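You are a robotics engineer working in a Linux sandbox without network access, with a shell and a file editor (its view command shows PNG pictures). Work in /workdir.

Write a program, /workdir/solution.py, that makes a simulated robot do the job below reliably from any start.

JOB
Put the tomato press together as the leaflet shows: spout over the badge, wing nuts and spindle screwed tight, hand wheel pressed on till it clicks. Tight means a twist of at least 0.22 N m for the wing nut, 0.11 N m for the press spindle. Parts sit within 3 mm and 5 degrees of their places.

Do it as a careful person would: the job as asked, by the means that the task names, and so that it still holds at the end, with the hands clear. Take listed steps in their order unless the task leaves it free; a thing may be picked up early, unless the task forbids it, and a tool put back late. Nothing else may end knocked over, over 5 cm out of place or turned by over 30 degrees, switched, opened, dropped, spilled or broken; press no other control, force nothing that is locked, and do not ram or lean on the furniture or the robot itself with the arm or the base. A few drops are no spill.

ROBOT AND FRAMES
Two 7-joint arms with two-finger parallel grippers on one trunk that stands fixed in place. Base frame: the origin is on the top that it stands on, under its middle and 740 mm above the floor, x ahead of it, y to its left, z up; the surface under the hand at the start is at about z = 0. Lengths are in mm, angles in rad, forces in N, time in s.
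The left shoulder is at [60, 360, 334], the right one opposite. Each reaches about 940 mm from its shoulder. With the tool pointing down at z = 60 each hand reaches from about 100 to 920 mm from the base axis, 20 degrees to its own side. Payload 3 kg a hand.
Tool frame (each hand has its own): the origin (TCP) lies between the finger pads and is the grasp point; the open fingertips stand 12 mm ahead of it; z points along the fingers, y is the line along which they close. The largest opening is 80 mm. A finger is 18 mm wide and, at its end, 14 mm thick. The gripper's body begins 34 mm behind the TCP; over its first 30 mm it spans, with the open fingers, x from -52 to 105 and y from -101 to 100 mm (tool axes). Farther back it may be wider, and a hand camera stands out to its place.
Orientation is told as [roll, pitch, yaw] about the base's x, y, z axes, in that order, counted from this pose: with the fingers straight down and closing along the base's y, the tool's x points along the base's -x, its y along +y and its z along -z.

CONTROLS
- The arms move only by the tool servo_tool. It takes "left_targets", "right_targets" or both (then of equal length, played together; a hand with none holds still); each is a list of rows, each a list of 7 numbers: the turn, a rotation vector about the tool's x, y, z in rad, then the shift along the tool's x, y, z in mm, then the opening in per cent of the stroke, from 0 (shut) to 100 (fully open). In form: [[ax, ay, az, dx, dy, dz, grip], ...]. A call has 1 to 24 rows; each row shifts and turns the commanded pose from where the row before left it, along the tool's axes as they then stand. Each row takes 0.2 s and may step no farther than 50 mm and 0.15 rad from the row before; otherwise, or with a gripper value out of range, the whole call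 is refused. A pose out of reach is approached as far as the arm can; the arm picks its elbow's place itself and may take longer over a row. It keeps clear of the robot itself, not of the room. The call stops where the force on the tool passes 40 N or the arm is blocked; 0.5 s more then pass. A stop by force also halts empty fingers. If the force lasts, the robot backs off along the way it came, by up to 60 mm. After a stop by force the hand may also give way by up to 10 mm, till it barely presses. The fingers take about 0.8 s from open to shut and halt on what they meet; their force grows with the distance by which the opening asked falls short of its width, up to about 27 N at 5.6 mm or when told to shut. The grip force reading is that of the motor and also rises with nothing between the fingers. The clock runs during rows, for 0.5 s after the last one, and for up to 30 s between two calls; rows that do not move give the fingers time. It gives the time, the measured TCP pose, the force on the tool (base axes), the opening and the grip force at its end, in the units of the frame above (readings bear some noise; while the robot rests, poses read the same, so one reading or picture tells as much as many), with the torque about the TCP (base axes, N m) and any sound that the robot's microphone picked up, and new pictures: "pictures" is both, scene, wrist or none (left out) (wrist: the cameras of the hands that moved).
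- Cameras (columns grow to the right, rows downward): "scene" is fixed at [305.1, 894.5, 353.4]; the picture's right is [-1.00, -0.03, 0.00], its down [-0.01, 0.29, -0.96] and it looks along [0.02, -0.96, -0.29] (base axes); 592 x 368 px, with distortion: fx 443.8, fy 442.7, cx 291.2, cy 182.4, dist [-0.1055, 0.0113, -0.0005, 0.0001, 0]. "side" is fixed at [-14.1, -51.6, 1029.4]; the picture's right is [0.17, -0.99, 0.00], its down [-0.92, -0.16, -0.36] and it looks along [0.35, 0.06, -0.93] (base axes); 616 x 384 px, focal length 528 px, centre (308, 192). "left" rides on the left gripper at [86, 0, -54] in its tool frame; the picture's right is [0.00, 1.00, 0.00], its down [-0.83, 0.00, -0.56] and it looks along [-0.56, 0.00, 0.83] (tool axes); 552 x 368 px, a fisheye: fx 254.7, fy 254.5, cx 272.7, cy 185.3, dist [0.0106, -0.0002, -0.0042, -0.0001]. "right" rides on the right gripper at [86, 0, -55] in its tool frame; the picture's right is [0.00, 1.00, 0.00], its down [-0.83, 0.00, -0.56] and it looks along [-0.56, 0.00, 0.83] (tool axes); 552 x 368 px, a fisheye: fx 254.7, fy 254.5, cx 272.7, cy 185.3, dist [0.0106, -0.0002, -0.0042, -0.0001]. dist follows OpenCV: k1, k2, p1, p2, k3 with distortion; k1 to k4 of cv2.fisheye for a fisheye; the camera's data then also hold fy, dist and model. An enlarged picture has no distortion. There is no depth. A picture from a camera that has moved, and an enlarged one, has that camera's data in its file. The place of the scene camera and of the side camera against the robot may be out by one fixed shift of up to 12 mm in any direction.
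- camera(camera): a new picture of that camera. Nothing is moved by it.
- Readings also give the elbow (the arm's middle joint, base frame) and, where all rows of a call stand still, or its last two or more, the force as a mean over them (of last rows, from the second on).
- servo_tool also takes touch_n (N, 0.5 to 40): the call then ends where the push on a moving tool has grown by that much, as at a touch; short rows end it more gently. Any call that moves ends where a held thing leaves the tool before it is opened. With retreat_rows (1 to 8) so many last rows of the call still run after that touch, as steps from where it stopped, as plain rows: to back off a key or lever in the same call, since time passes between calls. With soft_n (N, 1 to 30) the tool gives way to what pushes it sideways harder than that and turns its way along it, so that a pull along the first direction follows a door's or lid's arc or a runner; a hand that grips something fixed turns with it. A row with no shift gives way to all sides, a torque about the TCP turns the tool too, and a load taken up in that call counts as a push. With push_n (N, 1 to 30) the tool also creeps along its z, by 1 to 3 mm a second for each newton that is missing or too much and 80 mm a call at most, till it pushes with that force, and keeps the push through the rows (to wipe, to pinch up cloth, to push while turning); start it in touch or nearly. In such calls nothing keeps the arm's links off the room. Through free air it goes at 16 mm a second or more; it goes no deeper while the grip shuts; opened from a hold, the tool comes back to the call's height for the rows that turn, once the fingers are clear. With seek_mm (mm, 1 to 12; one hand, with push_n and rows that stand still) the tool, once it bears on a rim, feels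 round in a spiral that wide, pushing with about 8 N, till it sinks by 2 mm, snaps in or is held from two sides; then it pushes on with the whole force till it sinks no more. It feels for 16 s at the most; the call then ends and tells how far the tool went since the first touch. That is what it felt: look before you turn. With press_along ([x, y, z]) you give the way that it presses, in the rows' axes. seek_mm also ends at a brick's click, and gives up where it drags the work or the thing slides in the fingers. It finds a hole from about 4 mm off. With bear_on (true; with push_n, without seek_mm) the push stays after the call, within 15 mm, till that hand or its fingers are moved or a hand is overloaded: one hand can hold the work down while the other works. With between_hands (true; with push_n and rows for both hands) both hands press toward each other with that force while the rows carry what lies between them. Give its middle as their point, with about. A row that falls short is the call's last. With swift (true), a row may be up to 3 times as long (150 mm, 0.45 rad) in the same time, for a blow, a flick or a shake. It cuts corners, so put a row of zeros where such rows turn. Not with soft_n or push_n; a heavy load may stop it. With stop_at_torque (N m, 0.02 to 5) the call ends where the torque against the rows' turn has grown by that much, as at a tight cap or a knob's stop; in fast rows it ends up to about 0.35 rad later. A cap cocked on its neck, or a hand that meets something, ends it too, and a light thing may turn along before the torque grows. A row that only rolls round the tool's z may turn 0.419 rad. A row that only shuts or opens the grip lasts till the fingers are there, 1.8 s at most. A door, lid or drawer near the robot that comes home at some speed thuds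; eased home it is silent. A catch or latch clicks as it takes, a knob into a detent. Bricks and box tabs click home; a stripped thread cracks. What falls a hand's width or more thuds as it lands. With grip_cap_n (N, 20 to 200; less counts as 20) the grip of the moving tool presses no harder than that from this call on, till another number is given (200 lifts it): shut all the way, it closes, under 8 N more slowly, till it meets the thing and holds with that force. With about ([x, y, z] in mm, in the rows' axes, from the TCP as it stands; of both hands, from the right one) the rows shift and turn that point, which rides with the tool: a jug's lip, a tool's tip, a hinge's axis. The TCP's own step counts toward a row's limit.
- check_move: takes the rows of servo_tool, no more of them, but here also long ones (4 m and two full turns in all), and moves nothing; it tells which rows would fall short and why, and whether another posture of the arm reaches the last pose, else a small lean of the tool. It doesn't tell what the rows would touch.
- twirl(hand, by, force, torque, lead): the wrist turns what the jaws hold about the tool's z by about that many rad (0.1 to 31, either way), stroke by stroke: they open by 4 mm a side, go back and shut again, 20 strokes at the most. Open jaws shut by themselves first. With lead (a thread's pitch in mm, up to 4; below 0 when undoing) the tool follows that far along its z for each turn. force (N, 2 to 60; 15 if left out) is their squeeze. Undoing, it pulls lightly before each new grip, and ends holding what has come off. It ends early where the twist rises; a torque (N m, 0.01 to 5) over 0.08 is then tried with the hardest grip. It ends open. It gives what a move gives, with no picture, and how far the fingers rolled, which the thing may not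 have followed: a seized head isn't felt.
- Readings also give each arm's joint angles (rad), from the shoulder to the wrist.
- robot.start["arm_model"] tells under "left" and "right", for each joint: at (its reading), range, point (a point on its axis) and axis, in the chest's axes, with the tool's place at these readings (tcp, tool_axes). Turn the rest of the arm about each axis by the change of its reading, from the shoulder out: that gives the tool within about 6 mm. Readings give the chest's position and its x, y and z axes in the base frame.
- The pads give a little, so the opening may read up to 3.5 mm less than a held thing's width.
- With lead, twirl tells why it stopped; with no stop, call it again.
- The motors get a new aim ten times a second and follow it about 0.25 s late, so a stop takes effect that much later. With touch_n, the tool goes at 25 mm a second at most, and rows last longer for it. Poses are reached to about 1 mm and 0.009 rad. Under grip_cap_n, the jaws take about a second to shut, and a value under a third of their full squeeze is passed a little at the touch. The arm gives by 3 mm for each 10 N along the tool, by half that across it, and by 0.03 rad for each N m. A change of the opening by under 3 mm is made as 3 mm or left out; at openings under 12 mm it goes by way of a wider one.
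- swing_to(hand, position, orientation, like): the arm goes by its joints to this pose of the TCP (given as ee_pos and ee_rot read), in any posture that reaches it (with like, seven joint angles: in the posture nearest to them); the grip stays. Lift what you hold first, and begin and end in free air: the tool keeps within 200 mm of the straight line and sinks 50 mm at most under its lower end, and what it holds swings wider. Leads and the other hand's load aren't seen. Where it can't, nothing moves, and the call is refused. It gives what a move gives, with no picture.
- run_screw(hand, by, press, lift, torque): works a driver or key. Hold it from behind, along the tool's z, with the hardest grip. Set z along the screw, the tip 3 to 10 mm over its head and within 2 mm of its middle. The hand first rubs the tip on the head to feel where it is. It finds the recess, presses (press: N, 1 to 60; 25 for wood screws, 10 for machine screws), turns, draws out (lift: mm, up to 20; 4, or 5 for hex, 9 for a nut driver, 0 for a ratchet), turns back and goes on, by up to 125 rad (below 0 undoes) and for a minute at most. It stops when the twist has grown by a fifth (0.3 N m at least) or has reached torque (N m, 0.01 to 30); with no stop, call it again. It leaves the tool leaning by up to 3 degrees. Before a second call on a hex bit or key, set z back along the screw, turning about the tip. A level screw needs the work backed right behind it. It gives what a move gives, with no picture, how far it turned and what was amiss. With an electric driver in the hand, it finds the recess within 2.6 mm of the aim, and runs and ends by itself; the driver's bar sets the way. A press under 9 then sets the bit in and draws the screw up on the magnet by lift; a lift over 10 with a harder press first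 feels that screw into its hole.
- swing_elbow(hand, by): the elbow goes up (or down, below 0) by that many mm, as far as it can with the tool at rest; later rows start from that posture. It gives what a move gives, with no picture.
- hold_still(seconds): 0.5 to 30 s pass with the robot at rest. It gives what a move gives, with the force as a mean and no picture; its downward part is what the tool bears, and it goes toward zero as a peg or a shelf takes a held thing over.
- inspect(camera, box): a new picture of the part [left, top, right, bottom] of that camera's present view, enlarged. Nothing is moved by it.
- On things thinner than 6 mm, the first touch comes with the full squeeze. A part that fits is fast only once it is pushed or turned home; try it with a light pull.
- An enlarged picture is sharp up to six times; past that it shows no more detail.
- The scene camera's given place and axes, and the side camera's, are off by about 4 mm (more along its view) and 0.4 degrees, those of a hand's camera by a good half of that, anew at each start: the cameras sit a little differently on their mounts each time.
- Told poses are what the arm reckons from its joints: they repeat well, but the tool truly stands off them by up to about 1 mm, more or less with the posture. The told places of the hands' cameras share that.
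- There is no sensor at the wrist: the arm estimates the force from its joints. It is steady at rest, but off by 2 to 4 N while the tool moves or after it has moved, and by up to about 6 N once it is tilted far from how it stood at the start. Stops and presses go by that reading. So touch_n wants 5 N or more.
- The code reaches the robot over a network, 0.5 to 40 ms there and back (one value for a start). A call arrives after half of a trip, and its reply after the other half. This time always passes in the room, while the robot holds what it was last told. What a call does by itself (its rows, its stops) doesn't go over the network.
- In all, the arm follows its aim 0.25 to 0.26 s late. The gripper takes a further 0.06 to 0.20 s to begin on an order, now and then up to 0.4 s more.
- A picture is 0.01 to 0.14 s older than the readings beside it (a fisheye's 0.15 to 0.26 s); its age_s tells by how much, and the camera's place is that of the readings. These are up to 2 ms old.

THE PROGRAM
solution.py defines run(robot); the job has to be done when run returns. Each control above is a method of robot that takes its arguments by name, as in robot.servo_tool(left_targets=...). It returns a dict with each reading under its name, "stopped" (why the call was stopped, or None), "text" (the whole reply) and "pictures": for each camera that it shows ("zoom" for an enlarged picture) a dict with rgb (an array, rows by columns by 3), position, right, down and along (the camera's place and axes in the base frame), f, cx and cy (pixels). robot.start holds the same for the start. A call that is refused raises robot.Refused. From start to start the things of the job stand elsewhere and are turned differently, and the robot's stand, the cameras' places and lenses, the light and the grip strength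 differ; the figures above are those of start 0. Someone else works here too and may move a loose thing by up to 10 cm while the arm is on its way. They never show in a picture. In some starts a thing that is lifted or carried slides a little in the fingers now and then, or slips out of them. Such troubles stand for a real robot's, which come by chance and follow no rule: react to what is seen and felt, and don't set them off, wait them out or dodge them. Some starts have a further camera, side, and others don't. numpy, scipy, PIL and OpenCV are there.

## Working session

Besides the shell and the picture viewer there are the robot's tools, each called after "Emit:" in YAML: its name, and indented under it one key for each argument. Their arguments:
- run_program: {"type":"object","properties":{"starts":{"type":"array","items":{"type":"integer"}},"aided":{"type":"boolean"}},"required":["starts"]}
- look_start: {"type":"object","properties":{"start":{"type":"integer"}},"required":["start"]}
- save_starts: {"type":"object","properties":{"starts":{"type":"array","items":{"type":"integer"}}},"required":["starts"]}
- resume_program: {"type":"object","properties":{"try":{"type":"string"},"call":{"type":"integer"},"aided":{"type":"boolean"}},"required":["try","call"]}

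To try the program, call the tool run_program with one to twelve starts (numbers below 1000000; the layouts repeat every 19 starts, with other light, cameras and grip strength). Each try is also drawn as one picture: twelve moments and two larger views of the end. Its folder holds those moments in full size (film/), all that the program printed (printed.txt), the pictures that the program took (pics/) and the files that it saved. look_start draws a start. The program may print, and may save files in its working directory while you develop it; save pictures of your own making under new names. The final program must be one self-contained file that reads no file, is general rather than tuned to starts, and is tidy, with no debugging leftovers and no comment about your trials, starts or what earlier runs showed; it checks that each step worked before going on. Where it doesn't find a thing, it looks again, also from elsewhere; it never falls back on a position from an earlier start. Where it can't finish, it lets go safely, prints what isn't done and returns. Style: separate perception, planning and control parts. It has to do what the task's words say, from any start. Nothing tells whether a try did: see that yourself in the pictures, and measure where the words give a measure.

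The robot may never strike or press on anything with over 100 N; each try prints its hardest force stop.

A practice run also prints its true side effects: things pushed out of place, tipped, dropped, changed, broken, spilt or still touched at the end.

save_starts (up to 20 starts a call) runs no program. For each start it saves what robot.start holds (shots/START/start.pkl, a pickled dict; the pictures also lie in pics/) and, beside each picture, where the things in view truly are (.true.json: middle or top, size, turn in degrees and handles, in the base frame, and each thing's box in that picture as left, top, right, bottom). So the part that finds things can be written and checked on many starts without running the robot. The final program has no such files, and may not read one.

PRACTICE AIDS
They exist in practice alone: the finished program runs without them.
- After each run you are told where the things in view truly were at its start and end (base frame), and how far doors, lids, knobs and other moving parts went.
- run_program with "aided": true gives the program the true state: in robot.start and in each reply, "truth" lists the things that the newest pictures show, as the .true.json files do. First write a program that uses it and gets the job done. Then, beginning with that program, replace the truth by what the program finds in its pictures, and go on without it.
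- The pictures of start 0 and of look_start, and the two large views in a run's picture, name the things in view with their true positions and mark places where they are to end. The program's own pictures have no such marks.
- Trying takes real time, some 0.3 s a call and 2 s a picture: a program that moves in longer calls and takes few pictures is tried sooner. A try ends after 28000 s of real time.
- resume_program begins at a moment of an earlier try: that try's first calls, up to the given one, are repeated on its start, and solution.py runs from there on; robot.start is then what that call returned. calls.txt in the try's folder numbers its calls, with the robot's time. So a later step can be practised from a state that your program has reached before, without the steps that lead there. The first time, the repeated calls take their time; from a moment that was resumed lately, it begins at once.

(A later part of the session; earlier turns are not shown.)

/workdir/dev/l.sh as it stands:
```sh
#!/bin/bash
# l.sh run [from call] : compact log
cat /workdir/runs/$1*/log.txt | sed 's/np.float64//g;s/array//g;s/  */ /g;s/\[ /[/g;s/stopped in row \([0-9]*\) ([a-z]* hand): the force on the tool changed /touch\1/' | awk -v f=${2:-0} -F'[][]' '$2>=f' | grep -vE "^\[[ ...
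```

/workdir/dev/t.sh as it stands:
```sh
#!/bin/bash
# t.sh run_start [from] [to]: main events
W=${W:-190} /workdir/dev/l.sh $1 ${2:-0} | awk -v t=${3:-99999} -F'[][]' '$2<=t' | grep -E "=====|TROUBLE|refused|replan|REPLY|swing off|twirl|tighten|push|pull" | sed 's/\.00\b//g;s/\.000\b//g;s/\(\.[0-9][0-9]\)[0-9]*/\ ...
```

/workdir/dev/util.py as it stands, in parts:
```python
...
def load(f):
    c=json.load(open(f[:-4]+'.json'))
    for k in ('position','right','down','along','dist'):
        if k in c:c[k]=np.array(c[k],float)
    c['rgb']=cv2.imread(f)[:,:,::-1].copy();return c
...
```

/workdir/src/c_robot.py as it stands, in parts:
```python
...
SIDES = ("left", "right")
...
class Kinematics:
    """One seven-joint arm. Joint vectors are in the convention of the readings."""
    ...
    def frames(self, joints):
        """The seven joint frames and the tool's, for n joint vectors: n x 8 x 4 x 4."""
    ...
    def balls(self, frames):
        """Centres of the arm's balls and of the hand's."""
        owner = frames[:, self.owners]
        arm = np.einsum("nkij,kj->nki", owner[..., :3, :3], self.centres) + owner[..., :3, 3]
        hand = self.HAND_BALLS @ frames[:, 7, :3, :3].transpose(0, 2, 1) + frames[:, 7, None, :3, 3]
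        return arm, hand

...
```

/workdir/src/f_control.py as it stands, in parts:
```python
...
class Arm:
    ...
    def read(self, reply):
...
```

```bash
cd /workdir; python3 - <<'E'
import json,glob
for n in range(19):
    T=max((json.load(open(f))['things'] for f in glob.glob(f'shots/{n}/pics/*.true.json')),key=len)
    g=lambda s:[t for t in T if s in t['name']]
    f=lambda t:'(%d,%d,%d y%d t%d)'%(*t['centre'],t['yaw'],t['tilt'])
    print(n,'base',*map(f,g('base')),'nuts',*map(f,g('nut')),'spindle',*map(f,g('spindle')),'wheel',*map(f,g('wheel')),'btn',*map(f,g('button')))
E
ls dev/found*; dev/t.sh 037_start39 640 | head -40; dev/t.sh 037_start41 600 | head -30
```

```text
0 base (312,-15,78 y-170 t0) nuts (210,-335,8 y-170 t90) (228,-295,16 y-136 t90) spindle (319,-171,20 y-158 t90) wheel (365,-374,22 y76 t0) btn (262,-241,15 y-120 t0)
1 base (241,51,78 y161 t0) nuts (232,-165,16 y-88 t90) (311,-84,16 y92 t90) spindle (330,-247,20 y38 t90) wheel (341,-317,22 y88 t0) btn (221,-258,15 y68 t0)
2 base (217,-16,78 y-6 t0) nuts (346,-298,16 y167 t90) (217,-311,10 y79 t80) spindle (438,-383,20 y-176 t88) wheel (368,-396,18 y77 t42) btn (271,-323,15 y40 t0)
3 base (245,57,78 y165 t0) nuts (318,-167,16 y73 t90) (446,-300,16 y46 t90) spindle (245,-205,20 y-86 t90) wheel (352,-288,22 y-90 t0) btn (234,-288,15 y-14 t0)
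4 base (297,57,78 y-95 t0) nuts (226,-172,16 y0 t90) (310,-250,16 y-136 t90) spindle (232,-210,20 y-165 t90) wheel (337,-328,22 y-112 t0) btn (205,-130,12 y98 t90)
5 base (278,57,78 y-18 t0) nuts (213,-117,8 y57 t90) (252,-251,16 y118 t90) spindle (310,-127,20 y-148 t90) wheel (352,-288,22 y-90 t0) btn (290,-320,15 y16 t0)
6 base (281,-49,78 y-88 t0) nuts (437,-434,9 y164 t81) (231,-347,16 y35 t90) spindle (232,-301,20 y-18 t90) wheel (369,-445,17 y86 t22) btn (238,-399,15 y-177 t0)
7 base (283,59,78 y-88 t0) nuts (315,-149,16 y-75 t90) (418,-138,16 y116 t90) spindle (246,-246,20 y-41 t90) wheel (332,-346,14 y-73 t0) btn (249,-325,15 y-126 t0)
8 base (285,65,78 y-90 t0) nuts (270,-200,18 y0 t0) (208,-200,8 y-8 t90) spindle (311,-114,20 y152 t90) wheel (359,-345,17 y-108 t21) btn (336,-269,15 y28 t0)
9 base (326,-50,78 y3 t0) nuts (244,-314,16 y-79 t90) (288,-359,16 y-87 t90) spindle (416,-429,20 y-151 t90) wheel (339,-450,18 y28 t42) btn (243,-392,15 y-4 t0)
10 base (322,112,78 y-100 t0) nuts (295,-144,16 y144 t90) (282,-270,16 y-44 t90) spindle (233,-136,20 y111 t90) wheel (360,-255,22 y-33 t0) btn (207,-205,12 y-114 t84)
11 base (199,116,78 y94 t0) nuts (176,-133,16 y101 t90) (221,-163,16 y120 t90) spindle (277,-191,20 y-129 t90) wheel (296,-300,18 y-46 t42) btn (176,-209,15 y118 t0)
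12 base (231,61,78 y89 t0) nuts (279,-220,16 y140 t90) (178,-130,16 y-78 t90) spindle (391,-85,20 y122 t90) wheel (295,-323,22 y127 t0) btn (189,-260,15 y-6 t0)
13 base (303,21,78 y161 t0) nuts (185,-251,16 y23 t90) (238,-236,16 y54 t90) spindle (367,-432,12 y82 t90) wheel (210,-341,22 y103 t0) btn (173,-188,15 y25 t0)
14 base (228,75,78 y-6 t0) nuts (455,-57,7 y160 t121) (209,-248,8 y-158 t90) spindle (223,-177,20 y-172 t90) wheel (367,-290,22 y-84 t0) btn (262,-291,15 y-47 t0)
15 base (227,58,78 y24 t0) nuts (243,-205,16 y-98 t90) (269,-271,16 y45 t90) spindle (315,-210,20 y81 t90) wheel (341,-327,22 y-98 t0) btn (229,-344,12 y-7 t90)
16 base (218,72,78 y-17 t0) nuts (236,-215,16 y110 t90) (223,-59,8 y173 t132) spindle (293,-192,20 y-64 t90) wheel (346,-313,22 y-19 t0) btn (211,-139,11 y-69 t27)
17 base (327,112,78 y88 t0) nuts (293,-163,16 y172 t90) (352,-15,9 y-3 t82) spindle (369,-147,20 y136 t90) wheel (308,-246,22 y168 t0) btn (251,-245,15 y-97 t0)
18 base (295,73,78 y11 t0) nuts (321,-154,16 y-108 t90) (217,-248,9 y72 t81) spindle (269,-264,20 y8 t90) wheel (362,-289,22 y0 t0) btn (324,-105,15 y176 t0)
dev/found21.pkl
dev/found23.pkl
dev/found25.pkl
dev/found26.pkl
dev/found28.pkl
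dev/found30.pkl
dev/found32.pkl
dev/found33.pkl
dev/found35.pkl
dev/found36.pkl
[641] ===== washer left [270.18 -144.57 17.50] 0.25 22 1.45 True 34 34 0
[690] ===== nut left [232.45 -164.69 15.92] 60.45 41.35 2.63 True 53.35 53.35 0
[699] replan [-0.67 -3.36 -0.32] 0.33
[699] ===== nut left [231.62 -165.49 15.87] 60.01 40.70 5.58 True 52.70 52.70 0
[733] ===== fasten nut 7.60 right 2.71 [-0.26 0.73 1.57 2.48 -0.98 0.94 -2.96]
[752] twirl [161.20 76.50 170.70] 61.70 {'stopped': None, 'fingers rolled': 9.42, 'strokes': 4}
[754] twirl [160.70 75.10 168.10] 62.70 {'stopped': None, 'fingers rolled': 9.42, 'strokes': 5}
[756] twirl [156.90 71.60 167.50] 61.70 {'stopped': None, 'fingers rolled': 9.42, 'strokes': 5}
[758] twirl [158 72.70 163.30] 14.90 {'stopped': 'the grip shut on nothing', 'fingers rolled': 2.79, 'strokes': 4}
[767] ===== fasten nut 0 right 1.16 [-0.24 0.69 1.54 2.50 -0.96 0.89 -2.47]
[845] tighten [0 -0.08 -0.11 -0.02 -0.13 -0.05 -0.04 -0.12 -0.18 -0.08 -0.15 -0.05 -0.06 -0.11 -0.04 -0.15 -0.07 -0.22 -0.10 -0 -0.14 -0.14 -0.22 -0.14 0.03 -0.09 -0.26 -0.18 -0.15 -0.
[855] ===== fasten nut 0 right 2.68 [-0.24 0.72 1.54 2.50 -0.99 0.91 -2.96]
[859] TROUBLE the right arm finds no way to where it is needed
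[866] TROUBLE the right arm finds no way to where it is needed
[873] REPLY ['stops so far: 1']
[873] swing off right [-0.18 0.14 0.44 1.91 0.12 1.78 0.26] [0.24 -0.07 0.29 -0.46 -0.06 0.19 -0.42] [-81.59 216.30 207.44]
[873] TROUBLE the right arm was stopped: stopped (right hand): the arm was blocked (hand on something outside); the commanded pose is now the measured one
[875] REPLY ['stops so far: 2']
[875] swing off right [0.01 0.08 0.82 1.69 0.14 1.79 0.03] [0.06 -0.01 -0.08 -0.21 -0.08 0.16 -0.16] [23.59 -22.38 83.21]
[875] TROUBLE the right arm was stopped: stopped (right hand): the arm was blocked; the commanded pose is now the measured one
[906] ===== nut right [158.56 70.88 151.38] 15.00 41.50 0.64 True 53.50 53.50 0
[916] replan [0.40 1.79 4.31] 0.00
[916] ===== fasten nut 0.81 right 2.71 [-0.25 0.73 1.55 2.50 -1 0.92 -2.96]
[995] tighten [0 -0.03 -0.07 -0.14 -0.19 -0.13 -0.10 -0.17 -0.23 -0.19 -0.25 -0.11 -0.18 -0.31 -0.22 -0.24 -0.11 -0.38 -0.23 -0.27 -0.14 -0.37 -0.30 -0.24 -0.08 -0.20 -0.29 -0.21 -0.14 -0
[1005] ===== fasten nut 0 left 2.93 [1.75 -0.49 -0.66 3 -0.53 0.61 0.89]
[1089] tighten [0 -0.12 -0.12 -0.05 -0.12 -0.13 -0.04 -0.07 -0.08 -0.07 0.02 0.11 0.09 -0.01 -0.05 -0.05 0.02 0.09 0.09 0.04 0.05 -0.01 0 0.02 -0.07 -0.11 -0.06 -0.11 -0.01 -0.02 0.02 
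[1099] ===== fasten nut 0 left 1.95 [0.79 -0.48 0.59 3 0.47 0.60 0.75]
[1131] tighten [0 0.02 0.01 -0.05 -0.03 -0.09 -0.04 0 0.05 0.11 0.20 0.18 0.12 0.25 0.53 0.55 0.62 0.73] 18.20
[1143] ===== nut right [311.61 -86.24 16.48] 90 10.50 3.32 [384.61 -19.83 9.02] 32.50 32.50 0
[1185] ===== nut right [395 -19.83 8.48] 92.97 40.44 5.78 True 52.44 52.44 0
[1209] TROUBLE the nut slipped out of the fingers
[1300] TROUBLE no nut is to be seen
[1392] TROUBLE no nut is to be seen
[1481] TROUBLE no nut is to be seen
[1572] TROUBLE no nut is to be seen
[1661] TROUBLE no nut is to be seen
[1753] TROUBLE no nut is to be seen
[1842] TROUBLE no nut is to be seen
[1934] TROUBLE no nut is to be seen
[606] REPLY ['stops so far: 1']
[606] swing off right [-0.18 0.14 0.44 1.91 0.12 1.78 0.26] [0.58 -0.06 -0.04 -0.47 -0.09 0.20 -0.62] [-76.79 220.80 197.74]
[606] TROUBLE the right arm was stopped: stopped (right hand): the arm was blocked (hand on something outside); the commanded pose is now the measured one
[608] REPLY ['stops so far: 2']
[608] swing off right [0.24 0.09 0.60 1.68 0.12 1.79 -0.09] [0.17 -0 -0.20 -0.22 -0.08 0.16 -0.22] [22.91 -18.44 78.47]
[608] TROUBLE the right arm was stopped: stopped (right hand): the arm was blocked; the commanded pose is now the measured one
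[610] REPLY ['stops so far: 3']
[610] swing off right [0.23 0.11 0.46 1.71 0.11 1.84 -0.04] [0.18 -0.03 -0.06 -0.22 -0.05 0.09 -0.24] [-21.69 46.12 95.17]
[610] TROUBLE the right arm was stopped: stopped (right hand): the arm was blocked (hand on something outside); the commanded pose is now the measured one
[612] REPLY ['stops so far: 4']
[612] swing off right [-0.18 0.14 0.44 1.91 0.12 1.78 0.26] [0.58 -0.07 -0.04 -0.40 -0.07 0.15 -0.52] [-81.89 224 178.14]
[612] TROUBLE the right arm was stopped: stopped (right hand): the arm was blocked; the commanded pose is now the measured one
[614] REPLY ['stops so far: 5']
[614] swing off right [-0.18 0.14 0.44 1.91 0.12 1.78 0.26] [0.58 -0.08 -0.04 -0.38 -0.06 0.13 -0.50] [-81.49 222.90 174.94]
[614] TROUBLE the right arm was stopped: stopped (right hand): the arm was blocked (hand on something outside); the commanded pose is now the measured one
[616] REPLY ['stops so far: 6']
[616] swing off right [-0.18 0.14 0.44 1.91 0.12 1.78 0.26] [0.58 -0.08 -0.05 -0.38 -0.06 0.13 -0.48] [-80.39 221.50 173.64]
[616] TROUBLE the right arm was stopped: stopped (right hand): the arm was blocked (hand on something outside); the commanded pose is now the measured one
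[618] REPLY ['stops so far: 7']
[618] swing off right [-0.18 0.14 0.44 1.91 0.12 1.78 0.26] [0.58 -0.09 -0.05 -0.36 -0.06 0.12 -0.47] [-80.29 219.90 171.04]
[618] TROUBLE the right arm was stopped: stopped (right hand): the arm was blocked (hand on something outside); the commanded pose is now the measured one
```

```bash
cd /workdir; for r in 034 035 036 037_start43; do for d in runs/$r*; do echo == $d; W=230 dev/l.sh $(basename $d) 600 | grep -E "===== (nut|fasten|spindle)|twirl|tighten|CHECK (nut|spin)|TRUTH press base" | cut -c1-200| tail -32; done; done
```

```text
== runs/034_start23
[687] ===== nut left [311.78 -248.22 16.33] 73.096 40.57139 5.987 True 52.57139 52.57139 0.000
[741] ===== nut right [201.34 197.64 10.13] 88.880 41.25803 4.852 True 53.25803 53.25803 0.000
[753] ===== nut right [201.29 195.20 9.13] 82.930 41.246075 4.817 True 53.246075 53.246075 0.000
[792] ===== fasten nut 7.622 left 0.822 [-0.58 0.46 1.56 2.52 -0.71 0.75 0.75]
[811] twirl [291.10 -24.30 170.80] 61.700 {'stopped': None, 'fingers rolled': 9.425, 'strokes': 4}
[813] twirl [290.20 -24.10 169.50] 61.700 {'stopped': None, 'fingers rolled': 9.425, 'strokes': 4}
[815] twirl [290.50 -24.30 167.80] 62.000 {'stopped': None, 'fingers rolled': 9.425, 'strokes': 4}
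[817] twirl [290.30 -24.40 165.30] 61.700 {'stopped': None, 'fingers rolled': 9.425, 'strokes': 4}
[819] twirl [290.30 -24.10 164.40] 62.400 {'stopped': 'the twist at the wrist rose to the torque asked for', 'fingers rolled': 1.047, 'strokes': 2}
[828] CHECK nut [0.36 -0.20 0.39] 2.107 -0.067
[828] ===== fasten nut 0.000 right 1.070 [1.04 -0.10 -0.07 2.70 -0.01 0.54 -2.61]
[865] tighten [0.00 -0.07 0.03 0.01 0.06 0.05 0.07 0.10 0.09 0.01 0.04 0.08 0.16 0.16 0.34 0.46 0.52 0.58 0.59 0.66 0.63 0.69] 18.200
[875] CHECK nut [3.80 -0.11 1.87] -1.398 -2.388
[875] ===== nut left [229.46 -171.88 16.76] 87.259 40.128426 5.793 True 52.128426 52.128426 0.000
[926] ===== nut left [239.36 -155.59 15.14] 89.913 41.262405 6.498 True 53.262405 53.262405 0.000
[988] ===== nut left held 89.899 41.600 0.579 True 41.600 53.600 0.000
== runs/035_start23
[989] ===== fasten spindle 0.000 left 0.402 [0.54 -0.18 0.38 2.77 0.13 0.55 0.75]
[1007] tighten [0.00 0.14 -0.02 -0.07 0.03 0.26 0.37] 23.100
[1018] CHECK spindle [0.07 0.07 0.53] 0.819 0.530
[1088] ===== fasten wheel -0.000 left 0.356 [0.36 -0.30 0.59 2.74 0.27 0.67 0.75]
[1114] ===== fasten wheel 0.000 left 0.372 [0.25 -0.32 0.70 2.74 0.33 0.68 0.75]
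[1136] ===== fasten wheel 0.000 left 0.384 [0.33 -0.31 0.62 2.74 0.29 0.67 0.82]
[1158] ===== fasten wheel 0.000 left 0.375 [0.23 -0.33 0.72 2.74 0.35 0.68 0.75]
[1181] ===== fasten wheel -0.000 left 0.363 [0.30 -0.31 0.65 2.74 0.30 0.67 0.75]
[1203] ===== fasten wheel 0.000 left 0.375 [0.23 -0.33 0.73 2.74 0.35 0.68 0.75]
[1225] ===== fasten wheel 0.000 left 0.354 [0.38 -0.30 0.56 2.75 0.26 0.67 0.75]
[1252] ===== fasten wheel 0.000 left 0.361 [0.30 -0.31 0.64 2.74 0.30 0.67 0.75]
[1274] ===== fasten wheel 0.000 left 0.354 [0.39 -0.29 0.55 2.75 0.25 0.66 0.75]
[1296] ===== fasten wheel 0.000 left 0.352 [0.39 -0.29 0.55 2.75 0.25 0.66 0.75]
[1318] ===== fasten wheel 0.000 left 0.352 [0.41 -0.29 0.53 2.75 0.24 0.66 0.75]
[1340] ===== fasten wheel 0.000 left 0.367 [0.27 -0.32 0.67 2.74 0.32 0.67 0.75]
[1362] ===== fasten wheel 0.000 left 0.374 [0.22 -0.33 0.73 2.74 0.35 0.68 0.75]
[1385] ===== fasten wheel 0.000 right 0.257 [0.58 0.01 0.47 2.45 -0.01 0.68 -2.40]
[1409] ===== fasten wheel 0.000 left 0.374 [0.30 -0.30 0.65 2.74 0.30 0.67 0.82]
[1433] ===== fasten wheel 0.000 left 0.387 [0.29 -0.31 0.66 2.74 0.31 0.67 0.82]
[1455] ===== fasten wheel 0.000 left 0.387 [0.30 -0.31 0.65 2.74 0.30 0.67 0.82]
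[1477] ===== fasten wheel 0.000 left 0.348 [0.45 -0.28 0.49 2.75 0.22 0.66 0.75]
[1500] ===== fasten wheel 0.000 left 0.364 [0.27 -0.32 0.68 2.74 0.32 0.68 0.75]
[1522] ===== fasten wheel 0.000 left 0.362 [0.28 -0.31 0.67 2.74 0.31 0.67 0.75]
[1544] ===== fasten wheel 0.000 left 0.369 [0.24 -0.33 0.71 2.74 0.34 0.68 0.75]
[1566] ===== fasten wheel 0.000 left 0.356 [0.32 -0.31 0.63 2.74 0.29 0.67 0.75]
[1589] ===== fasten wheel 0.000 left 0.368 [0.25 -0.32 0.70 2.74 0.33 0.68 0.75]
[1613] ===== fasten wheel 0.000 left 0.351 [0.36 -0.30 0.58 2.74 0.27 0.67 0.75]
[1635] ===== fasten wheel 0.000 left 0.371 [0.23 -0.33 0.72 2.74 0.34 0.68 0.75]
[1657] ===== fasten wheel 0.000 left 0.347 [0.47 -0.28 0.46 2.75 0.20 0.66 0.75]
[1683] ===== fasten wheel 0.000 left 0.351 [0.36 -0.30 0.59 2.74 0.26 0.66 0.75]
[1706] ===== fasten wheel 0.000 left 0.360 [0.30 -0.31 0.65 2.74 0.30 0.67 0.75]
[1728] ===== fasten wheel -0.000 left 0.364 [0.26 -0.32 0.69 2.74 0.32 0.68 0.75]
== runs/036_start23
[878] TRUTH press base 297.000 57.000 78.000 -95.000 0
[878] ===== spindle right [236.32 -226.47 19.85] 50.000 23.600 2.171 [360.99 -211.77 10.00] 35.600 35.600 0.000
[910] ===== spindle right held 49.343 23.400 0.237 [359.82 -213.17 9.17] 23.400 35.400 0.000
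[923] ===== spindle right held 49.085 23.400 0.241 [359.80 -213.22 8.97] 23.400 35.400 0.000
[946] ===== spindle left [359.32 -212.91 41.31] 0.256 23.600 1.086 True 35.600 35.600 0.000
[968] ===== spindle left held 0.476 24.100 0.348 True 24.100 36.100 0.000
[986] twirl [298.60 57.30 192.00] 36.600 {'stopped': None, 'fingers rolled': 9.425, 'strokes': 6}
[988] twirl [297.90 57.40 189.40] 35.600 {'stopped': None, 'fingers rolled': 9.425, 'strokes': 4}
[990] twirl [298.40 57.40 183.70] 35.600 {'stopped': None, 'fingers rolled': 9.425, 'strokes': 4}
[992] twirl [298.60 57.40 179.50] 36.000 {'stopped': None, 'fingers rolled': 9.425, 'strokes': 4}
[994] twirl [297.90 58.00 176.70] 35.600 {'stopped': 'the twist at the wrist rose to the torque asked for', 'fingers rolled': 3.944, 'strokes': 3}
[1005] CHECK spindle [-0.05 -0.14 0.26] -2.443 0.259
[1005] ===== fasten spindle 0.000 right 0.264 [0.66 0.08 0.39 2.46 -0.05 0.61 -2.40]
[1025] tighten [0.00 0.36] 23.400
[1036] CHECK spindle [0.41 0.29 -1.30] -1.004 -1.301
[1107] TRUTH press base [297.0, 57.0, 78.0] -95.000 0 [0.0, 156.0]
== runs/037_start43
[710] ===== nut left [255.02 -254.26 16.34] 88.016 40.754524 5.132 True 52.754524 52.754524 0.000
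[756] ===== fasten nut 7.600 right 2.423 [-0.51 0.69 1.43 2.35 -0.91 0.92 -2.89]
[776] twirl [357.00 31.60 170.90] 61.900 {'stopped': None, 'fingers rolled': 9.425, 'strokes': 4}
[778] twirl [357.00 31.30 168.30] 61.600 {'stopped': None, 'fingers rolled': 9.425, 'strokes': 5}
[780] twirl [357.00 32.00 166.20] 61.900 {'stopped': None, 'fingers rolled': 9.425, 'strokes': 5}
[783] twirl [357.00 31.60 165.50] 61.900 {'stopped': None, 'fingers rolled': 9.425, 'strokes': 5}
[785] twirl [357.70 32.20 164.00] 61.900 {'stopped': 'the twist at the wrist rose to the torque asked for', 'fingers rolled': 0.192, 'strokes': 2}
[794] CHECK nut [-0.78 -0.09 -0.49] -0.348 -0.473
[794] ===== fasten nut 0.000 left 0.881 [-0.77 0.54 1.53 2.52 -0.82 0.78 0.75]
[807] ===== fasten nut 0.151 left 0.893 [-0.78 0.54 1.55 2.54 -0.82 0.78 0.75]
[840] tighten [0.00 0.12 0.19 0.18 -0.02 0.09 0.07 0.03 0.20 0.06 0.16 0.21 0.13 0.11 0.15 0.13 0.20 0.47 0.65 0.53 0.63 0.83] 19.300
[852] CHECK nut [-0.28 -0.32 -0.79] -0.667 -0.764
```

```bash
cd /workdir; cp -r src bak/src_03; head -c 600 dev/vis.py; cat > /tmp/b1.py <<'E'
exec(open('/workdir/dev/vis.py').read())
S=pickle.load(open('shots/0/start.pkl','rb'));K={s:Kinematics(s,S) for s in SIDES}
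qr=np.array([0,-.75,0,2.35,0,1.54,0]);fr=K['right'].frames(qr);br,hr=K['right'].balls(fr)
print('right tool',fr[0,7,:3,3],'origins',fr[0,:7,:3,3].round())
for tag,q in [('ref',[1.02,.77,.33,1.70,-.30,.70,-2.48]),('ref',[1.08,.76,.26,1.70,-.27,.72,.67]),('ref',[.90,.81,.47,1.68,-.49,.77,.81]),('ok',[.96,.71,.33,1.74,-.24,.74,-2.19]),('ok servo',[.96,.76,.37,1.71,-.32,.73,-2.36]),('stop',[.75,.78,.67,1.68,-.59,.89,.85]),('ref',[-1.04,.01,1.86,2.38,-.97,.87,-1.0])]:
    f=K['left'].frames(np.array(q));b,h=K['left'].balls(f)
    def nn(a,c):
        d=np.linalg.norm(a[0][:,None]-c[0][None],axis=-1);i=np.unravel_index(d.argmin(),d.shape);return '%.0f%s'%(d.min(),tuple(map(int,i)))
    ped=lambda p:np.linalg.norm(p[0][:,:2]-K['right'].shoulder[:2],axis=1).min().round()
    print(tag,f[0,7,:3,3].round(),'z',f[0,7,:3,2].round(2),'x',f[0,7,:3,0].round(2),'arm-arm',nn(b,br),'arm-hand',nn(b,hr),'hand-arm',nn(h,br),'hand-hand',nn(h,hr),'ped',ped(b),ped(h),'wrist',f[0,5,:3,3].round(),f[0,6,:3,3].round())
E
python3 /tmp/b1.py; W=200 dev/l.sh 037_start38 685 | grep -E "=====|refused|TROUBLE" | head -20
```

```text
import glob,sys,json,pickle,time
sys.path.insert(0,'/workdir/dev');sys.path.insert(0,'/workdir')
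import util,mont
exec(''.join(open(f).read() for f in sorted(glob.glob('/workdir/src/*.py'))))
np.set_printoptions(suppress=True,linewidth=200,precision=3)
def view_of(f,fix=np.eye(4)):
    c=util.load(f);return View(c['rgb'],camera_pose(c)@fix,c['f'],(c['cx']-.5,c['cy']-.5))
def draw(v,items,scale=1.,gain=None,crop=None):
    im=v.rgb[:,:,::-1].astype(np.float32);g=gain or 200/np.percentile(im,97)
    im=cv2.resize(np.clip(255*(im*g/255)**0.75,0,255).astype(np.uint8),None,fx=scale,fy=scale,interporight tool [ 379.641 -360.     485.842] origins [[  60. -360.  334.]
 [  60. -360.  334.]
 [-155. -360.  565.]
 [ -95. -360.  621.]
 [ 291. -360.  693.]
 [ 291. -360.  693.]
 [ 379. -360.  693.]]
ref [ 226. -295.   68.] z [-0.03 -0.03 -1.  ] x [ 0.68 -0.74  0.  ] arm-arm 144(13, 1) arm-hand 256(15, 10) hand-arm 194(7, 1) hand-hand 344(1, 10) ped 181.0 116.0 wrist [ 225. -201.  272.] [ 232. -289.  274.]
ref [ 230. -289.   64.] z [-0.  0. -1.] x [-0.69  0.72  0.  ] arm-arm 143(13, 1) arm-hand 260(15, 10) hand-arm 200(1, 1) hand-hand 346(7, 10) ped 179.0 120.0 wrist [ 222. -202.  271.] [ 231. -289.  271.]
ref [ 231. -291.   67.] z [-0. -0. -1.] x [-0.7   0.71 -0.  ] arm-arm 153(13, 1) arm-hand 257(15, 10) hand-arm 199(1, 1) hand-hand 343(7, 10) ped 184.0 121.0 wrist [ 233. -203.  274.] [ 231. -291.  274.]
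ok [ 259. -274.   87.] z [-0.05 -0.01 -1.  ] x [ 0.9  -0.43 -0.04] arm-arm 165(13, 1) arm-hand 224(15, 10) hand-arm 221(7, 1) hand-hand 323(5, 10) ped 207.0 173.0 wrist [ 254. -185.  293.] [ 269. -272.  294.]
ok servo [ 240. -286.   73.] z [-0.04 -0.02 -1.  ] x [ 0.77 -0.64 -0.02] arm-arm 155(13, 1) arm-hand 244(15, 10) hand-arm 204(7, 1) hand-hand 339(3, 10) ped 194.0 138.0 wrist [ 240. -195.  279.] [ 248. -283.  280.]
stop [ 227. -294.  120.] z [-0. -0. -1.] x [-0.69  0.72 -0.  ] arm-arm 145(13, 1) arm-hand 219(15, 10) hand-arm 159(1, 1) hand-hand 295(7, 10) ped 181.0 117.0 wrist [ 236. -205.  326.] [ 228. -293.  327.]
ref [465.  48. 245.] z [ 0.55  0.33 -0.77] x [0.61 0.47 0.63] arm-arm 386(15, 13) arm-hand 297(15, 6) hand-arm 436(7, 16) hand-hand 327(7, 6) ped 437.0 493.0 wrist [338.  63. 430.] [352. -20. 404.]
[685] ===== nut left [227.89 -294.84 16.24] 88.200 41.199997 4.643 True 53.199997 53.199997 0.000
[688] refused left [0.76 0.54 0.36 1.86 -0.11 0.87 -1.30] [1.02 0.77 0.33 1.70 -0.30 0.70 -2.48]
[690] refused left [0.88 0.66 0.36 1.78 -0.21 0.78 -1.88] [1.02 0.77 0.33 1.70 -0.30 0.70 -2.48]
[692] refused left [0.96 0.71 0.33 1.74 -0.24 0.74 -2.19] [1.02 0.77 0.33 1.70 -0.30 0.70 -2.48]
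[693] TROUBLE the left arm finds no way to where it is needed
[728] ===== nut left [229.20 -292.80 16.61] 86.458 40.67553 6.775 True 52.67553 52.67553 0.000
[734] refused left [0.59 0.44 0.21 1.90 -0.21 0.93 0.49] [1.08 0.76 0.26 1.70 -0.27 0.72 0.67]
[736] refused left [0.83 0.60 0.24 1.80 -0.24 0.83 0.58] [1.08 0.76 0.26 1.70 -0.27 0.72 0.67]
[737] TROUBLE the left arm finds no way to where it is needed
[771] ===== nut left [229.16 -292.67 16.76] 85.538 40.558403 6.847 True 52.558403 52.558403 0.000
[776] refused left [0.43 0.35 0.40 1.95 -0.36 1.02 0.58] [0.90 0.81 0.47 1.68 -0.49 0.77 0.81]
[778] refused left [0.68 0.58 0.42 1.81 -0.42 0.90 0.69] [0.90 0.81 0.47 1.68 -0.49 0.77 0.81]
[779] TROUBLE the left arm finds no way to where it is needed
[813] ===== nut left [229.13 -292.62 16.83] 85.124 40.826263 6.033 True 52.826263 52.826263 0.000
[819] TROUBLE the left hand did not get where it was sent (out of reach)
[853] ===== nut left [228.98 -292.66 16.89] 84.742 40.531647 6.848 True 52.531647 52.531647 0.000
[859] TROUBLE the left hand did not get where it was sent (out of reach)
[893] ===== nut left [229.17 -292.72 16.80] 85.275 40.51149 7.018 True 52.51149 52.51149 0.000
[899] TROUBLE the left hand did not get where it was sent (out of reach)
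[933] ===== nut left [229.03 -292.78 16.79] 85.365 40.78039 6.509 True 52.78039 52.78039 0.000
```

```bash
cd /workdir; grep -h "refused" runs/0[23]*/log.txt | sed 's/np.float64//g;s/  */ /g' | sort | uniq -c | sort -k2 | head -40; cat dev/mk.py dev/r1.py
```

```text
      1 [208] refused left [-0.90 -0.26 1.25 2.37 -0.64 1.09 -0.67] [-1.04 0.01 1.86 2.38 -0.97 0.87 -1.00]
      1 [688] refused left [ 0.76 0.54 0.36 1.86 -0.11 0.87 -1.30] [ 1.02 0.77 0.33 1.70 -0.30 0.70 -2.48]
      1 [690] refused left [ 0.88 0.66 0.36 1.78 -0.21 0.78 -1.88] [ 1.02 0.77 0.33 1.70 -0.30 0.70 -2.48]
      1 [692] refused left [ 0.96 0.71 0.33 1.74 -0.24 0.74 -2.19] [ 1.02 0.77 0.33 1.70 -0.30 0.70 -2.48]
      1 [721] refused right [ 0.65 0.04 0.44 2.99 -0.43 0.82 -0.06] [ 0.07 -0.08 0.08 2.45 0.50 1.53 -2.70] it found no way there; nothing moved
      1 [734] refused left [ 0.59 0.44 0.21 1.90 -0.21 0.93 0.49] [ 1.08 0.76 0.26 1.70 -0.27 0.72 0.67]
      1 [736] refused left [ 0.83 0.60 0.24 1.80 -0.24 0.83 0.58] [ 1.08 0.76 0.26 1.70 -0.27 0.72 0.67]
      1 [776] refused left [ 0.43 0.35 0.40 1.95 -0.36 1.02 0.58] [ 0.90 0.81 0.47 1.68 -0.49 0.77 0.81]
      1 [778] refused left [ 0.68 0.58 0.42 1.81 -0.42 0.90 0.69] [ 0.90 0.81 0.47 1.68 -0.49 0.77 0.81]
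      1 [938] refused left [ 0.38 0.31 0.38 1.96 -0.37 0.98 -1.65] [ 0.91 0.80 0.46 1.70 -0.48 0.76 -2.34]
      1 [940] refused left [ 0.63 0.56 0.43 1.83 -0.43 0.87 -1.99] [ 0.91 0.80 0.46 1.70 -0.48 0.76 -2.34]
"""mk.py state.pkl extra.py: solution.py that resumes from a saved state"""
import sys,glob,base64,pickle
src=''.join(open(f).read() for f in sorted(glob.glob('src/*.py'))+['dev/log.py'])
raw=open(sys.argv[1],'rb').read()
src+='\nimport base64\nSTATE=_pk.loads(base64.b64decode(%r))\n'%base64.b64encode(raw).decode()
src+='''def resumed(robot):
    robot=Counted(robot,STATE['calls']).fill();sc=Scene();rig=Rig(robot,sc);load_state(rig,STATE);ob=Observer(rig)
    return robot,sc,rig,ob,Handler(rig,ob)
'''
open('solution.py','w').write(src+''.join(open(f).read() for f in sys.argv[2:]))
compile(open('solution.py').read(),'s','exec');print('call',pickle.loads(raw)['calls'])
def run(robot):
    robot=Counted(robot,STATE['calls']).fill();A=Assembler(robot);load_state(A.rig,STATE)
    tell(robot,['nut','spindle','wheel','washer'])
    for fit in LEAFLET_STEPS[globals().get('FIRST',len(A.scene.built)-1):globals().get('LAST',14)]:
        save_state(fit.kind,A.rig);A.carry_out(fit)
    A.retire();tell(robot)
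```

```bash
cd /workdir; W=200 dev/l.sh 037_start41 528 | grep -vE "TRUTH" | head -24; awk '$1>=555 && $1<=607' runs/037_start41/moves.txt | sed 's/  */ /g;s/\[ /[/g' | cut -c1-130 | head -60
```

```text
[528] open 43.900 [0.00 0.00 -0.50]
[538] press [246.98 57.33 0.45] 2.883 moved [0.49 -0.27 0.28] 0.657
[538] examine crossbar [246.38 57.91 140.38] 0.000 moved [-0.11 0.32 0.21] 0.685
[538] CHECK crossbar [0.72 -0.41 -0.07] -3.140 -0.067
[538] ===== washer right [273.24 -94.69 17.50] 0.256 22 1.814 True 34.000 34.000 0.000
[550] examine washer [270.31 -96.98 17.31] 0.000 moved [-2.93 -2.29 -0.19] 0.777
[550] replan [-2.93 -2.29 -0.00] 0.017
[550] ===== washer right [270.31 -96.98 17.50] 0.256 22 1.885 True 34.000 34.000 0.000
[560] examine washer [271.40 -96.28 16.85] 0.000 moved [1.09 0.70 -0.65] 0.733
[561] settle 0 [-0.20 0.12 0.50] 0.003
[562] down False [0.10 -0.12 0.10] [-0.10 1.50 1.90]
[563] shut 19.500 [0.30 1.50 1.40]
[567] grip washer 19.500 [0.07 1.58 -0.49] [-0.01 -0.03 0.00] 0.689
[576] press [244.78 55.13 0.22] 2.878 moved [-2.20 -2.20 -0.23] 0.580
[576] support base [245.62 54.50 0.61] moved [0.84 -0.63 0.39] 0.751
[578] grip washer 19.500 [0.17 1.50 1.35] [-0.01 -0.04 -0.00] 0.716
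[581] settle 2 [-0.28 0.12 -0.03] 0.006
[584] inserted [-0.46 1.12 0.53] [-3.40 2.70 1.30] [-0.06 -0.06 0.08]
[585] open 34.600 [0.10 0.60 -0.20]
[589] press [244.89 55.84 -1.23] 2.879 moved [-0.72 1.34 -1.84] 0.783
[589] examine washer [167.18 75.70 146.09] 0.000 moved [0.75 -0.11 -0.02] 0.611
[589] CHECK washer [-1.82 1.02 1.83] -0.548 1.822
[589] ===== washer left [273.26 -144.20 17.50] 0.256 22 1.450 True 34.000 34.000 0.000
[592] TROUBLE the right arm finds no way to where it is needed
556 servo r 3 [270.70 -96.30 114.10] [0.00 0.00 -2.04] [-0.99 0.54 1.63 2.84 -1.07 0.63 -2.62] [1.90 2.10 0.00] 34.1 
557 servo r 4 [339.80 -56.10 113.40] [-0.00 -0.00 -2.04] [-0.70 0.58 1.38 2.60 -1.00 0.69 -2.72] [0.60 0.40 0.60] 34.1 
560 servo r 3 [270.60 -95.20 115.00] [0.00 0.00 -2.04] [-0.99 0.54 1.64 2.83 -1.06 0.63 -2.62] [2.40 1.60 0.70] 34.1 
561 servo r 3 [271.60 -96.40 50.30] [-0.00 0.00 -2.04] [-0.49 0.50 1.08 2.76 -1.30 0.45 -2.44] [0.90 0.80 0.00] 34.1 
562 servo r 11 [271.50 -96.40 28.90] [-0.00 0.00 -2.04] [-0.39 0.57 0.95 2.72 -1.43 0.46 -2.35] [-0.10 1.50 1.90] 34.1 {'touch_n':
563 servo r 6 [271.50 -96.50 28.60] [-0.00 0.00 -2.04] [-0.39 0.57 0.95 2.72 -1.43 0.46 -2.35] [0.30 1.50 1.40] 19.5 
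564 servo r 4 [271.60 -96.10 40.50] [-0.00 0.00 -2.04] [-0.43 0.53 1.01 2.74 -1.36 0.45 -2.40] [1.00 -0.10 1.60] 19.5 
565 servo r 4 [271.00 -96.40 114.70] [-0.00 0.00 -2.04] [-1.01 0.47 1.67 2.85 -0.98 0.57 -2.67] [0.30 1.50 0.10] 19.5 
568 swing r 0 [504.20 -125.10 210.50] [0.04 0.12 2.24] [-0.35 0.08 0.87 2.34 -0.27 0.79 -1.53] [-0.10 0.80 -0.60] 19.5 
569 swing r 0 [350.20 16.20 203.80] [0.01 0.07 2.31] [-0.12 -0.02 1.05 2.44 -0.07 0.74 -1.32] [1.20 0.70 0.00] 19.5 
570 swing r 0 [167.50 77.80 202.20] [-0.00 0.01 2.36] [0.62 -0.10 0.72 2.54 0.10 0.69 -1.10] [0.50 1.40 -0.70] 19.5 
571 servo r 4 [168.20 158.60 202.50] [-0.00 0.00 2.36] [0.64 0.17 0.73 2.27 -0.17 0.75 -0.87] [-0.40 1.00 -0.10] 19.5 
574 servo r 4 [167.60 78.10 202.10] [-0.00 0.00 2.35] [0.59 -0.11 0.74 2.54 0.11 0.68 -1.10] [0.90 2.10 -1.00] 19.5 
579 servo r 2 [166.60 76.80 175.60] [-0.01 0.04 2.35] [0.58 -0.03 0.77 2.55 -0.04 0.62 -0.98] [2.00 0.70 0.80] 19.5 
580 servo r 1 [167.60 77.00 175.60] [-0.01 0.04 2.35] [0.57 -0.02 0.77 2.55 -0.04 0.62 -0.98] [1.10 1.10 0.20] 19.5 
581 servo r 1 [167.50 77.00 175.60] [-0.01 0.04 2.35] [0.57 -0.02 0.77 2.55 -0.04 0.62 -0.98] [1.00 1.00 0.30] 19.5 
582 servo r 11 [167.20 78.00 168.00] [-0.02 0.04 2.35] [0.57 0.00 0.76 2.55 -0.08 0.59 -0.95] [0.30 1.40 6.20] 19.5 {'touch_n': 7.
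583 servo r 2 [167.00 78.00 160.80] [-0.01 0.04 2.35] [0.57 0.03 0.76 2.55 -0.11 0.58 -0.93] [-3.20 1.50 1.00] 19.5 {'touch_n': 7.
584 servo r 3 [166.80 78.20 159.10] [-0.01 0.04 2.36] [0.57 0.04 0.76 2.55 -0.12 0.58 -0.92] [-3.40 2.70 1.30] 19.5 {'touch_n': 7.
585 servo r 1 [166.70 78.20 159.00] [-0.01 0.04 2.35] [0.57 0.04 0.76 2.55 -0.12 0.58 -0.92] [0.10 0.60 -0.20] 34.6 
586 servo r 4 [168.00 77.00 170.40] [-0.01 0.04 2.35] [0.57 -0.01 0.76 2.55 -0.07 0.61 -0.96] [2.00 2.30 -1.20] 34.6 
587 servo r 2 [167.20 76.50 202.40] [-0.01 0.04 2.35] [0.59 -0.11 0.76 2.54 0.05 0.70 -1.05] [1.70 0.70 -0.80] 34.6 
590 servo r 2 [166.90 77.10 242.60] [-0.01 0.04 2.35] [0.62 -0.21 0.72 2.50 0.13 0.81 -1.11] [1.10 1.30 -0.90] 34.6 {'touch_n': 15
591 servo r 2 [167.70 77.40 282.70] [-0.01 0.04 2.35] [0.64 -0.29 0.69 2.45 0.17 0.93 -1.15] [0.00 0.30 0.90] 34.6 {'touch_n': 15.
592 servo r 2 [167.40 77.50 322.50] [-0.01 0.04 2.35] [0.65 -0.35 0.65 2.39 0.19 1.05 -1.18] [0.90 0.10 -0.50] 34.6 {'touch_n': 15
593 servo r 2 [166.90 77.80 362.50] [-0.01 0.04 2.35] [0.66 -0.39 0.62 2.32 0.20 1.16 -1.19] [0.20 0.90 -1.20] 34.6 {'touch_n': 15
594 servo r 2 [166.70 78.30 403.10] [-0.01 0.04 2.35] [0.66 -0.41 0.60 2.23 0.19 1.26 -1.19] [0.30 0.90 -1.30] 34.6 {'touch_n': 15
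595 servo r 1 [167.10 77.80 443.20] [-0.01 0.04 2.35] [0.66 -0.42 0.58 2.14 0.18 1.36 -1.19] [3.30 0.00 0.80] 34.6 {'touch_n': 15.
596 servo r 1 [167.00 78.10 442.70] [-0.01 0.05 2.35] [0.66 -0.41 0.58 2.13 0.18 1.37 -1.19] [1.10 0.00 1.30] 79.8 
597 servo r 2 [166.70 78.20 482.40] [-0.01 0.05 2.35] [0.66 -0.41 0.57 2.03 0.17 1.47 -1.19] [0.80 1.10 -0.70] 79.8 {'touch_n': 15
598 servo r 1 [166.90 77.90 522.40] [-0.01 0.05 2.35] [0.65 -0.39 0.56 1.92 0.15 1.57 -1.18] [2.10 0.80 1.10] 79.8 {'touch_n': 15.
599 servo r 1 [166.80 77.70 562.60] [-0.01 0.05 2.35] [0.65 -0.35 0.56 1.78 0.14 1.67 -1.17] [0.00 1.70 0.50] 79.8 {'touch_n': 15.
600 servo r 1 [166.90 77.50 603.30] [-0.01 0.05 2.35] [0.64 -0.30 0.56 1.63 0.11 1.78 -1.15] [1.80 0.10 0.10] 79.8 {'touch_n': 15.
601 servo r 1 [166.80 77.00 642.70] [-0.01 0.05 2.35] [0.63 -0.23 0.58 1.46 0.08 1.89 -1.13] [1.10 -0.20 1.40] 79.8 {'touch_n': 15
602 servo r 2 [166.60 77.50 682.70] [-0.01 0.05 2.35] [0.64 -0.13 0.62 1.24 0.03 2.02 -1.08] [3.50 0.60 0.60] 79.8 {'touch_n': 15.
603 servo r 1 [166.70 77.50 682.70] [-0.01 0.05 2.35] [0.64 -0.13 0.62 1.24 0.03 2.02 -1.08] [3.50 0.50 0.50] 79.8 
604 servo r 2 [167.30 76.90 722.80] [-0.01 0.05 2.35] [0.70 0.05 0.70 0.94 -0.09 2.19 -1.00] [1.00 1.00 -1.60] 79.8 {'touch_n': 15
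605 swing r 0 [401.40 3.60 525.80] [0.19 0.30 1.24] [0.41 0.09 0.41 1.42 0.03 1.99 -0.38] [1.70 -0.30 0.00] 79.8 
606 swing r 0 [404.40 0.80 521.10] [0.19 0.30 1.20] [0.40 0.09 0.41 1.44 0.03 1.97 -0.35] [1.80 -1.40 -1.20] 79.8 stopped (right h
607 servo r 1 [404.40 0.70 521.10] [0.19 0.30 1.20] [0.40 0.09 0.41 1.44 0.03 1.97 -0.35] [1.80 -1.40 -1.20] 79.8 
```

```bash
cd /workdir; for d in runs/03[1-7]*; do awk -v d=$(basename $d) '/===== nut/{on=1;p=$0} /===== (spindle|wheel|washer)/{on=0} on&&/\] down /{dn=$0} on&&/\] shut /{print d,substr(p,1,75),"|",substr(dn,index(dn,"down"),32),"|",$3} on&&/TROUBLE the nut slip|\] grip nut/{print "      ",substr($0,1,90)}' $d/log.txt 2>/dev/null; done | sed 's/  */ /g' | cut -c1-170 | head -70; grep -l "2.27" runs/037*/moves.txt; grep -nE "^[0-9]+ servo l .*\[ ?2\.2[5-9]" runs/037*/moves.txt | cut -c1-170 | head -3
```

```text
034_start23 [687] ===== nut left [ 311.78 -248.22 16.33] 73.096 40.57139 5.987 True 5 | down False [0.86 0.55 0.35] [2.8 | 38.600
 [706] grip nut 38.600 [-0.20 0.65 0.98] [-0.01 -0.03 0.00] 0.799
 [709] TROUBLE the nut slipped out of the fingers
034_start23 [753] ===== nut right [201.29 195.20 9.13] 82.930 41.246075 4.817 True 53 | down False [ 0.08 0.10 -0.67] [ | 40.600
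 [769] grip nut 40.600 [-0.03 0.00 -0.34] [-0.00 -0.01 0.00] 0.703
 [781] grip nut 40.600 [-0.00 1.24 -0.74] [-0.00 0.00 -0.00] 0.763
034_start23 [753] ===== nut right [201.29 195.20 9.13] 82.930 41.246075 4.817 True 53 | down False [0.35 0.30 0.45] [1.6 | 40.600
034_start23 [875] ===== nut left [ 229.46 -171.88 16.76] 87.259 40.128426 5.793 True | down False [-0.21 0.90 -0.57] [ | 10.900
034_start23 [926] ===== nut left [ 239.36 -155.59 15.14] 89.913 41.262405 6.498 True | down False [ 0.78 -0.04 0.77] [ | 40.600
 [946] grip nut 40.600 [-0.57 0.31 1.14] [ 0.00 -0.00 -0.00] 0.804
037_start39 [699] ===== nut left [ 231.62 -165.49 15.87] 60.011 40.707756 5.582 True | down False [-0.18 0.37 0.36] [ | 39.600
 [716] grip nut 39.600 [-0.08 -1.84 0.50] [-0.01 -0.02 0.04] 0.726
 [727] grip nut 39.600 [ 0.88 -1.07 0.76] [-0.02 -0.00 0.02] 0.762
037_start39 [699] ===== nut left [ 231.62 -165.49 15.87] 60.011 40.707756 5.582 True | down False [0.12 0.29 0.40] [-0. | 40.600
037_start39 [1143] ===== nut right [311.61 -86.24 16.48] 90.000 10.5000305 3.326 [384. | down False [-0.34 0.13 1.06] [ | 10.600
 [1165] grip nut 10.600 [-0.26 -1.32 -0.16] [0.01 0.03 0.01] 0.739
 [1173] grip nut 10.600 [-0.25 -1.55 -0.24] [0.01 0.03 0.01] 0.733
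037_start39 [1185] ===== nut right [395.00 -19.83 8.48] 92.972 40.446926 5.781 True 5 | down False [ 0.55 -0.29 1.28] [ | 39.300
 [1206] grip nut 39.300 [-0.01 -1.46 -0.12] [ 0.01 -0.00 0.00] 0.725
 [1209] TROUBLE the nut slipped out of the fingers
037_start43 [710] ===== nut left [ 255.02 -254.26 16.34] 88.016 40.754524 5.132 True | down False [0.15 0.19 0.27] [-2. | 39.600
 [733] grip nut 39.600 [-0.02 -0.61 1.08] [ 0.00 0.00 -0.00] 0.784
 [745] grip nut 39.600 [0.44 0.05 0.34] [0.00 0.01 0.00] 0.817
037_start43 [710] ===== nut left [ 255.02 -254.26 16.34] 88.016 40.754524 5.132 True | down False [-0.25 -0.09 -0.38] [ | 40.700
runs/037_start38/moves.txt
runs/037_start39/moves.txt
runs/037_start41/moves.txt
runs/037_start39/moves.txt:99:163 servo l 4 [348.10 382.50 204.80] [ 0.00  0.00 -0.51] [ 2.27  0.94 -2.17  2.96  0.88  1.04 -1.22] [ 1.80 -0.20  0.60] 23.4   
runs/037_start39/moves.txt:100:164 servo l 2 [348.40 382.90 245.10] [ 0.00  0.00 -0.51] [ 2.28  1.03 -2.28  2.92  0.78  1.18 -1.19] [ 3.30 -0.90  0.30] 23.4 {'touch_n': 1
runs/037_start39/moves.txt:101:165 servo l 2 [348.70 383.20 284.90] [ 0.00  0.00 -0.51] [ 2.26  1.08 -2.37  2.85  0.70  1.30 -1.18] [ 1.40 -0.40  1.10] 23.4 {'touch_n': 1
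```

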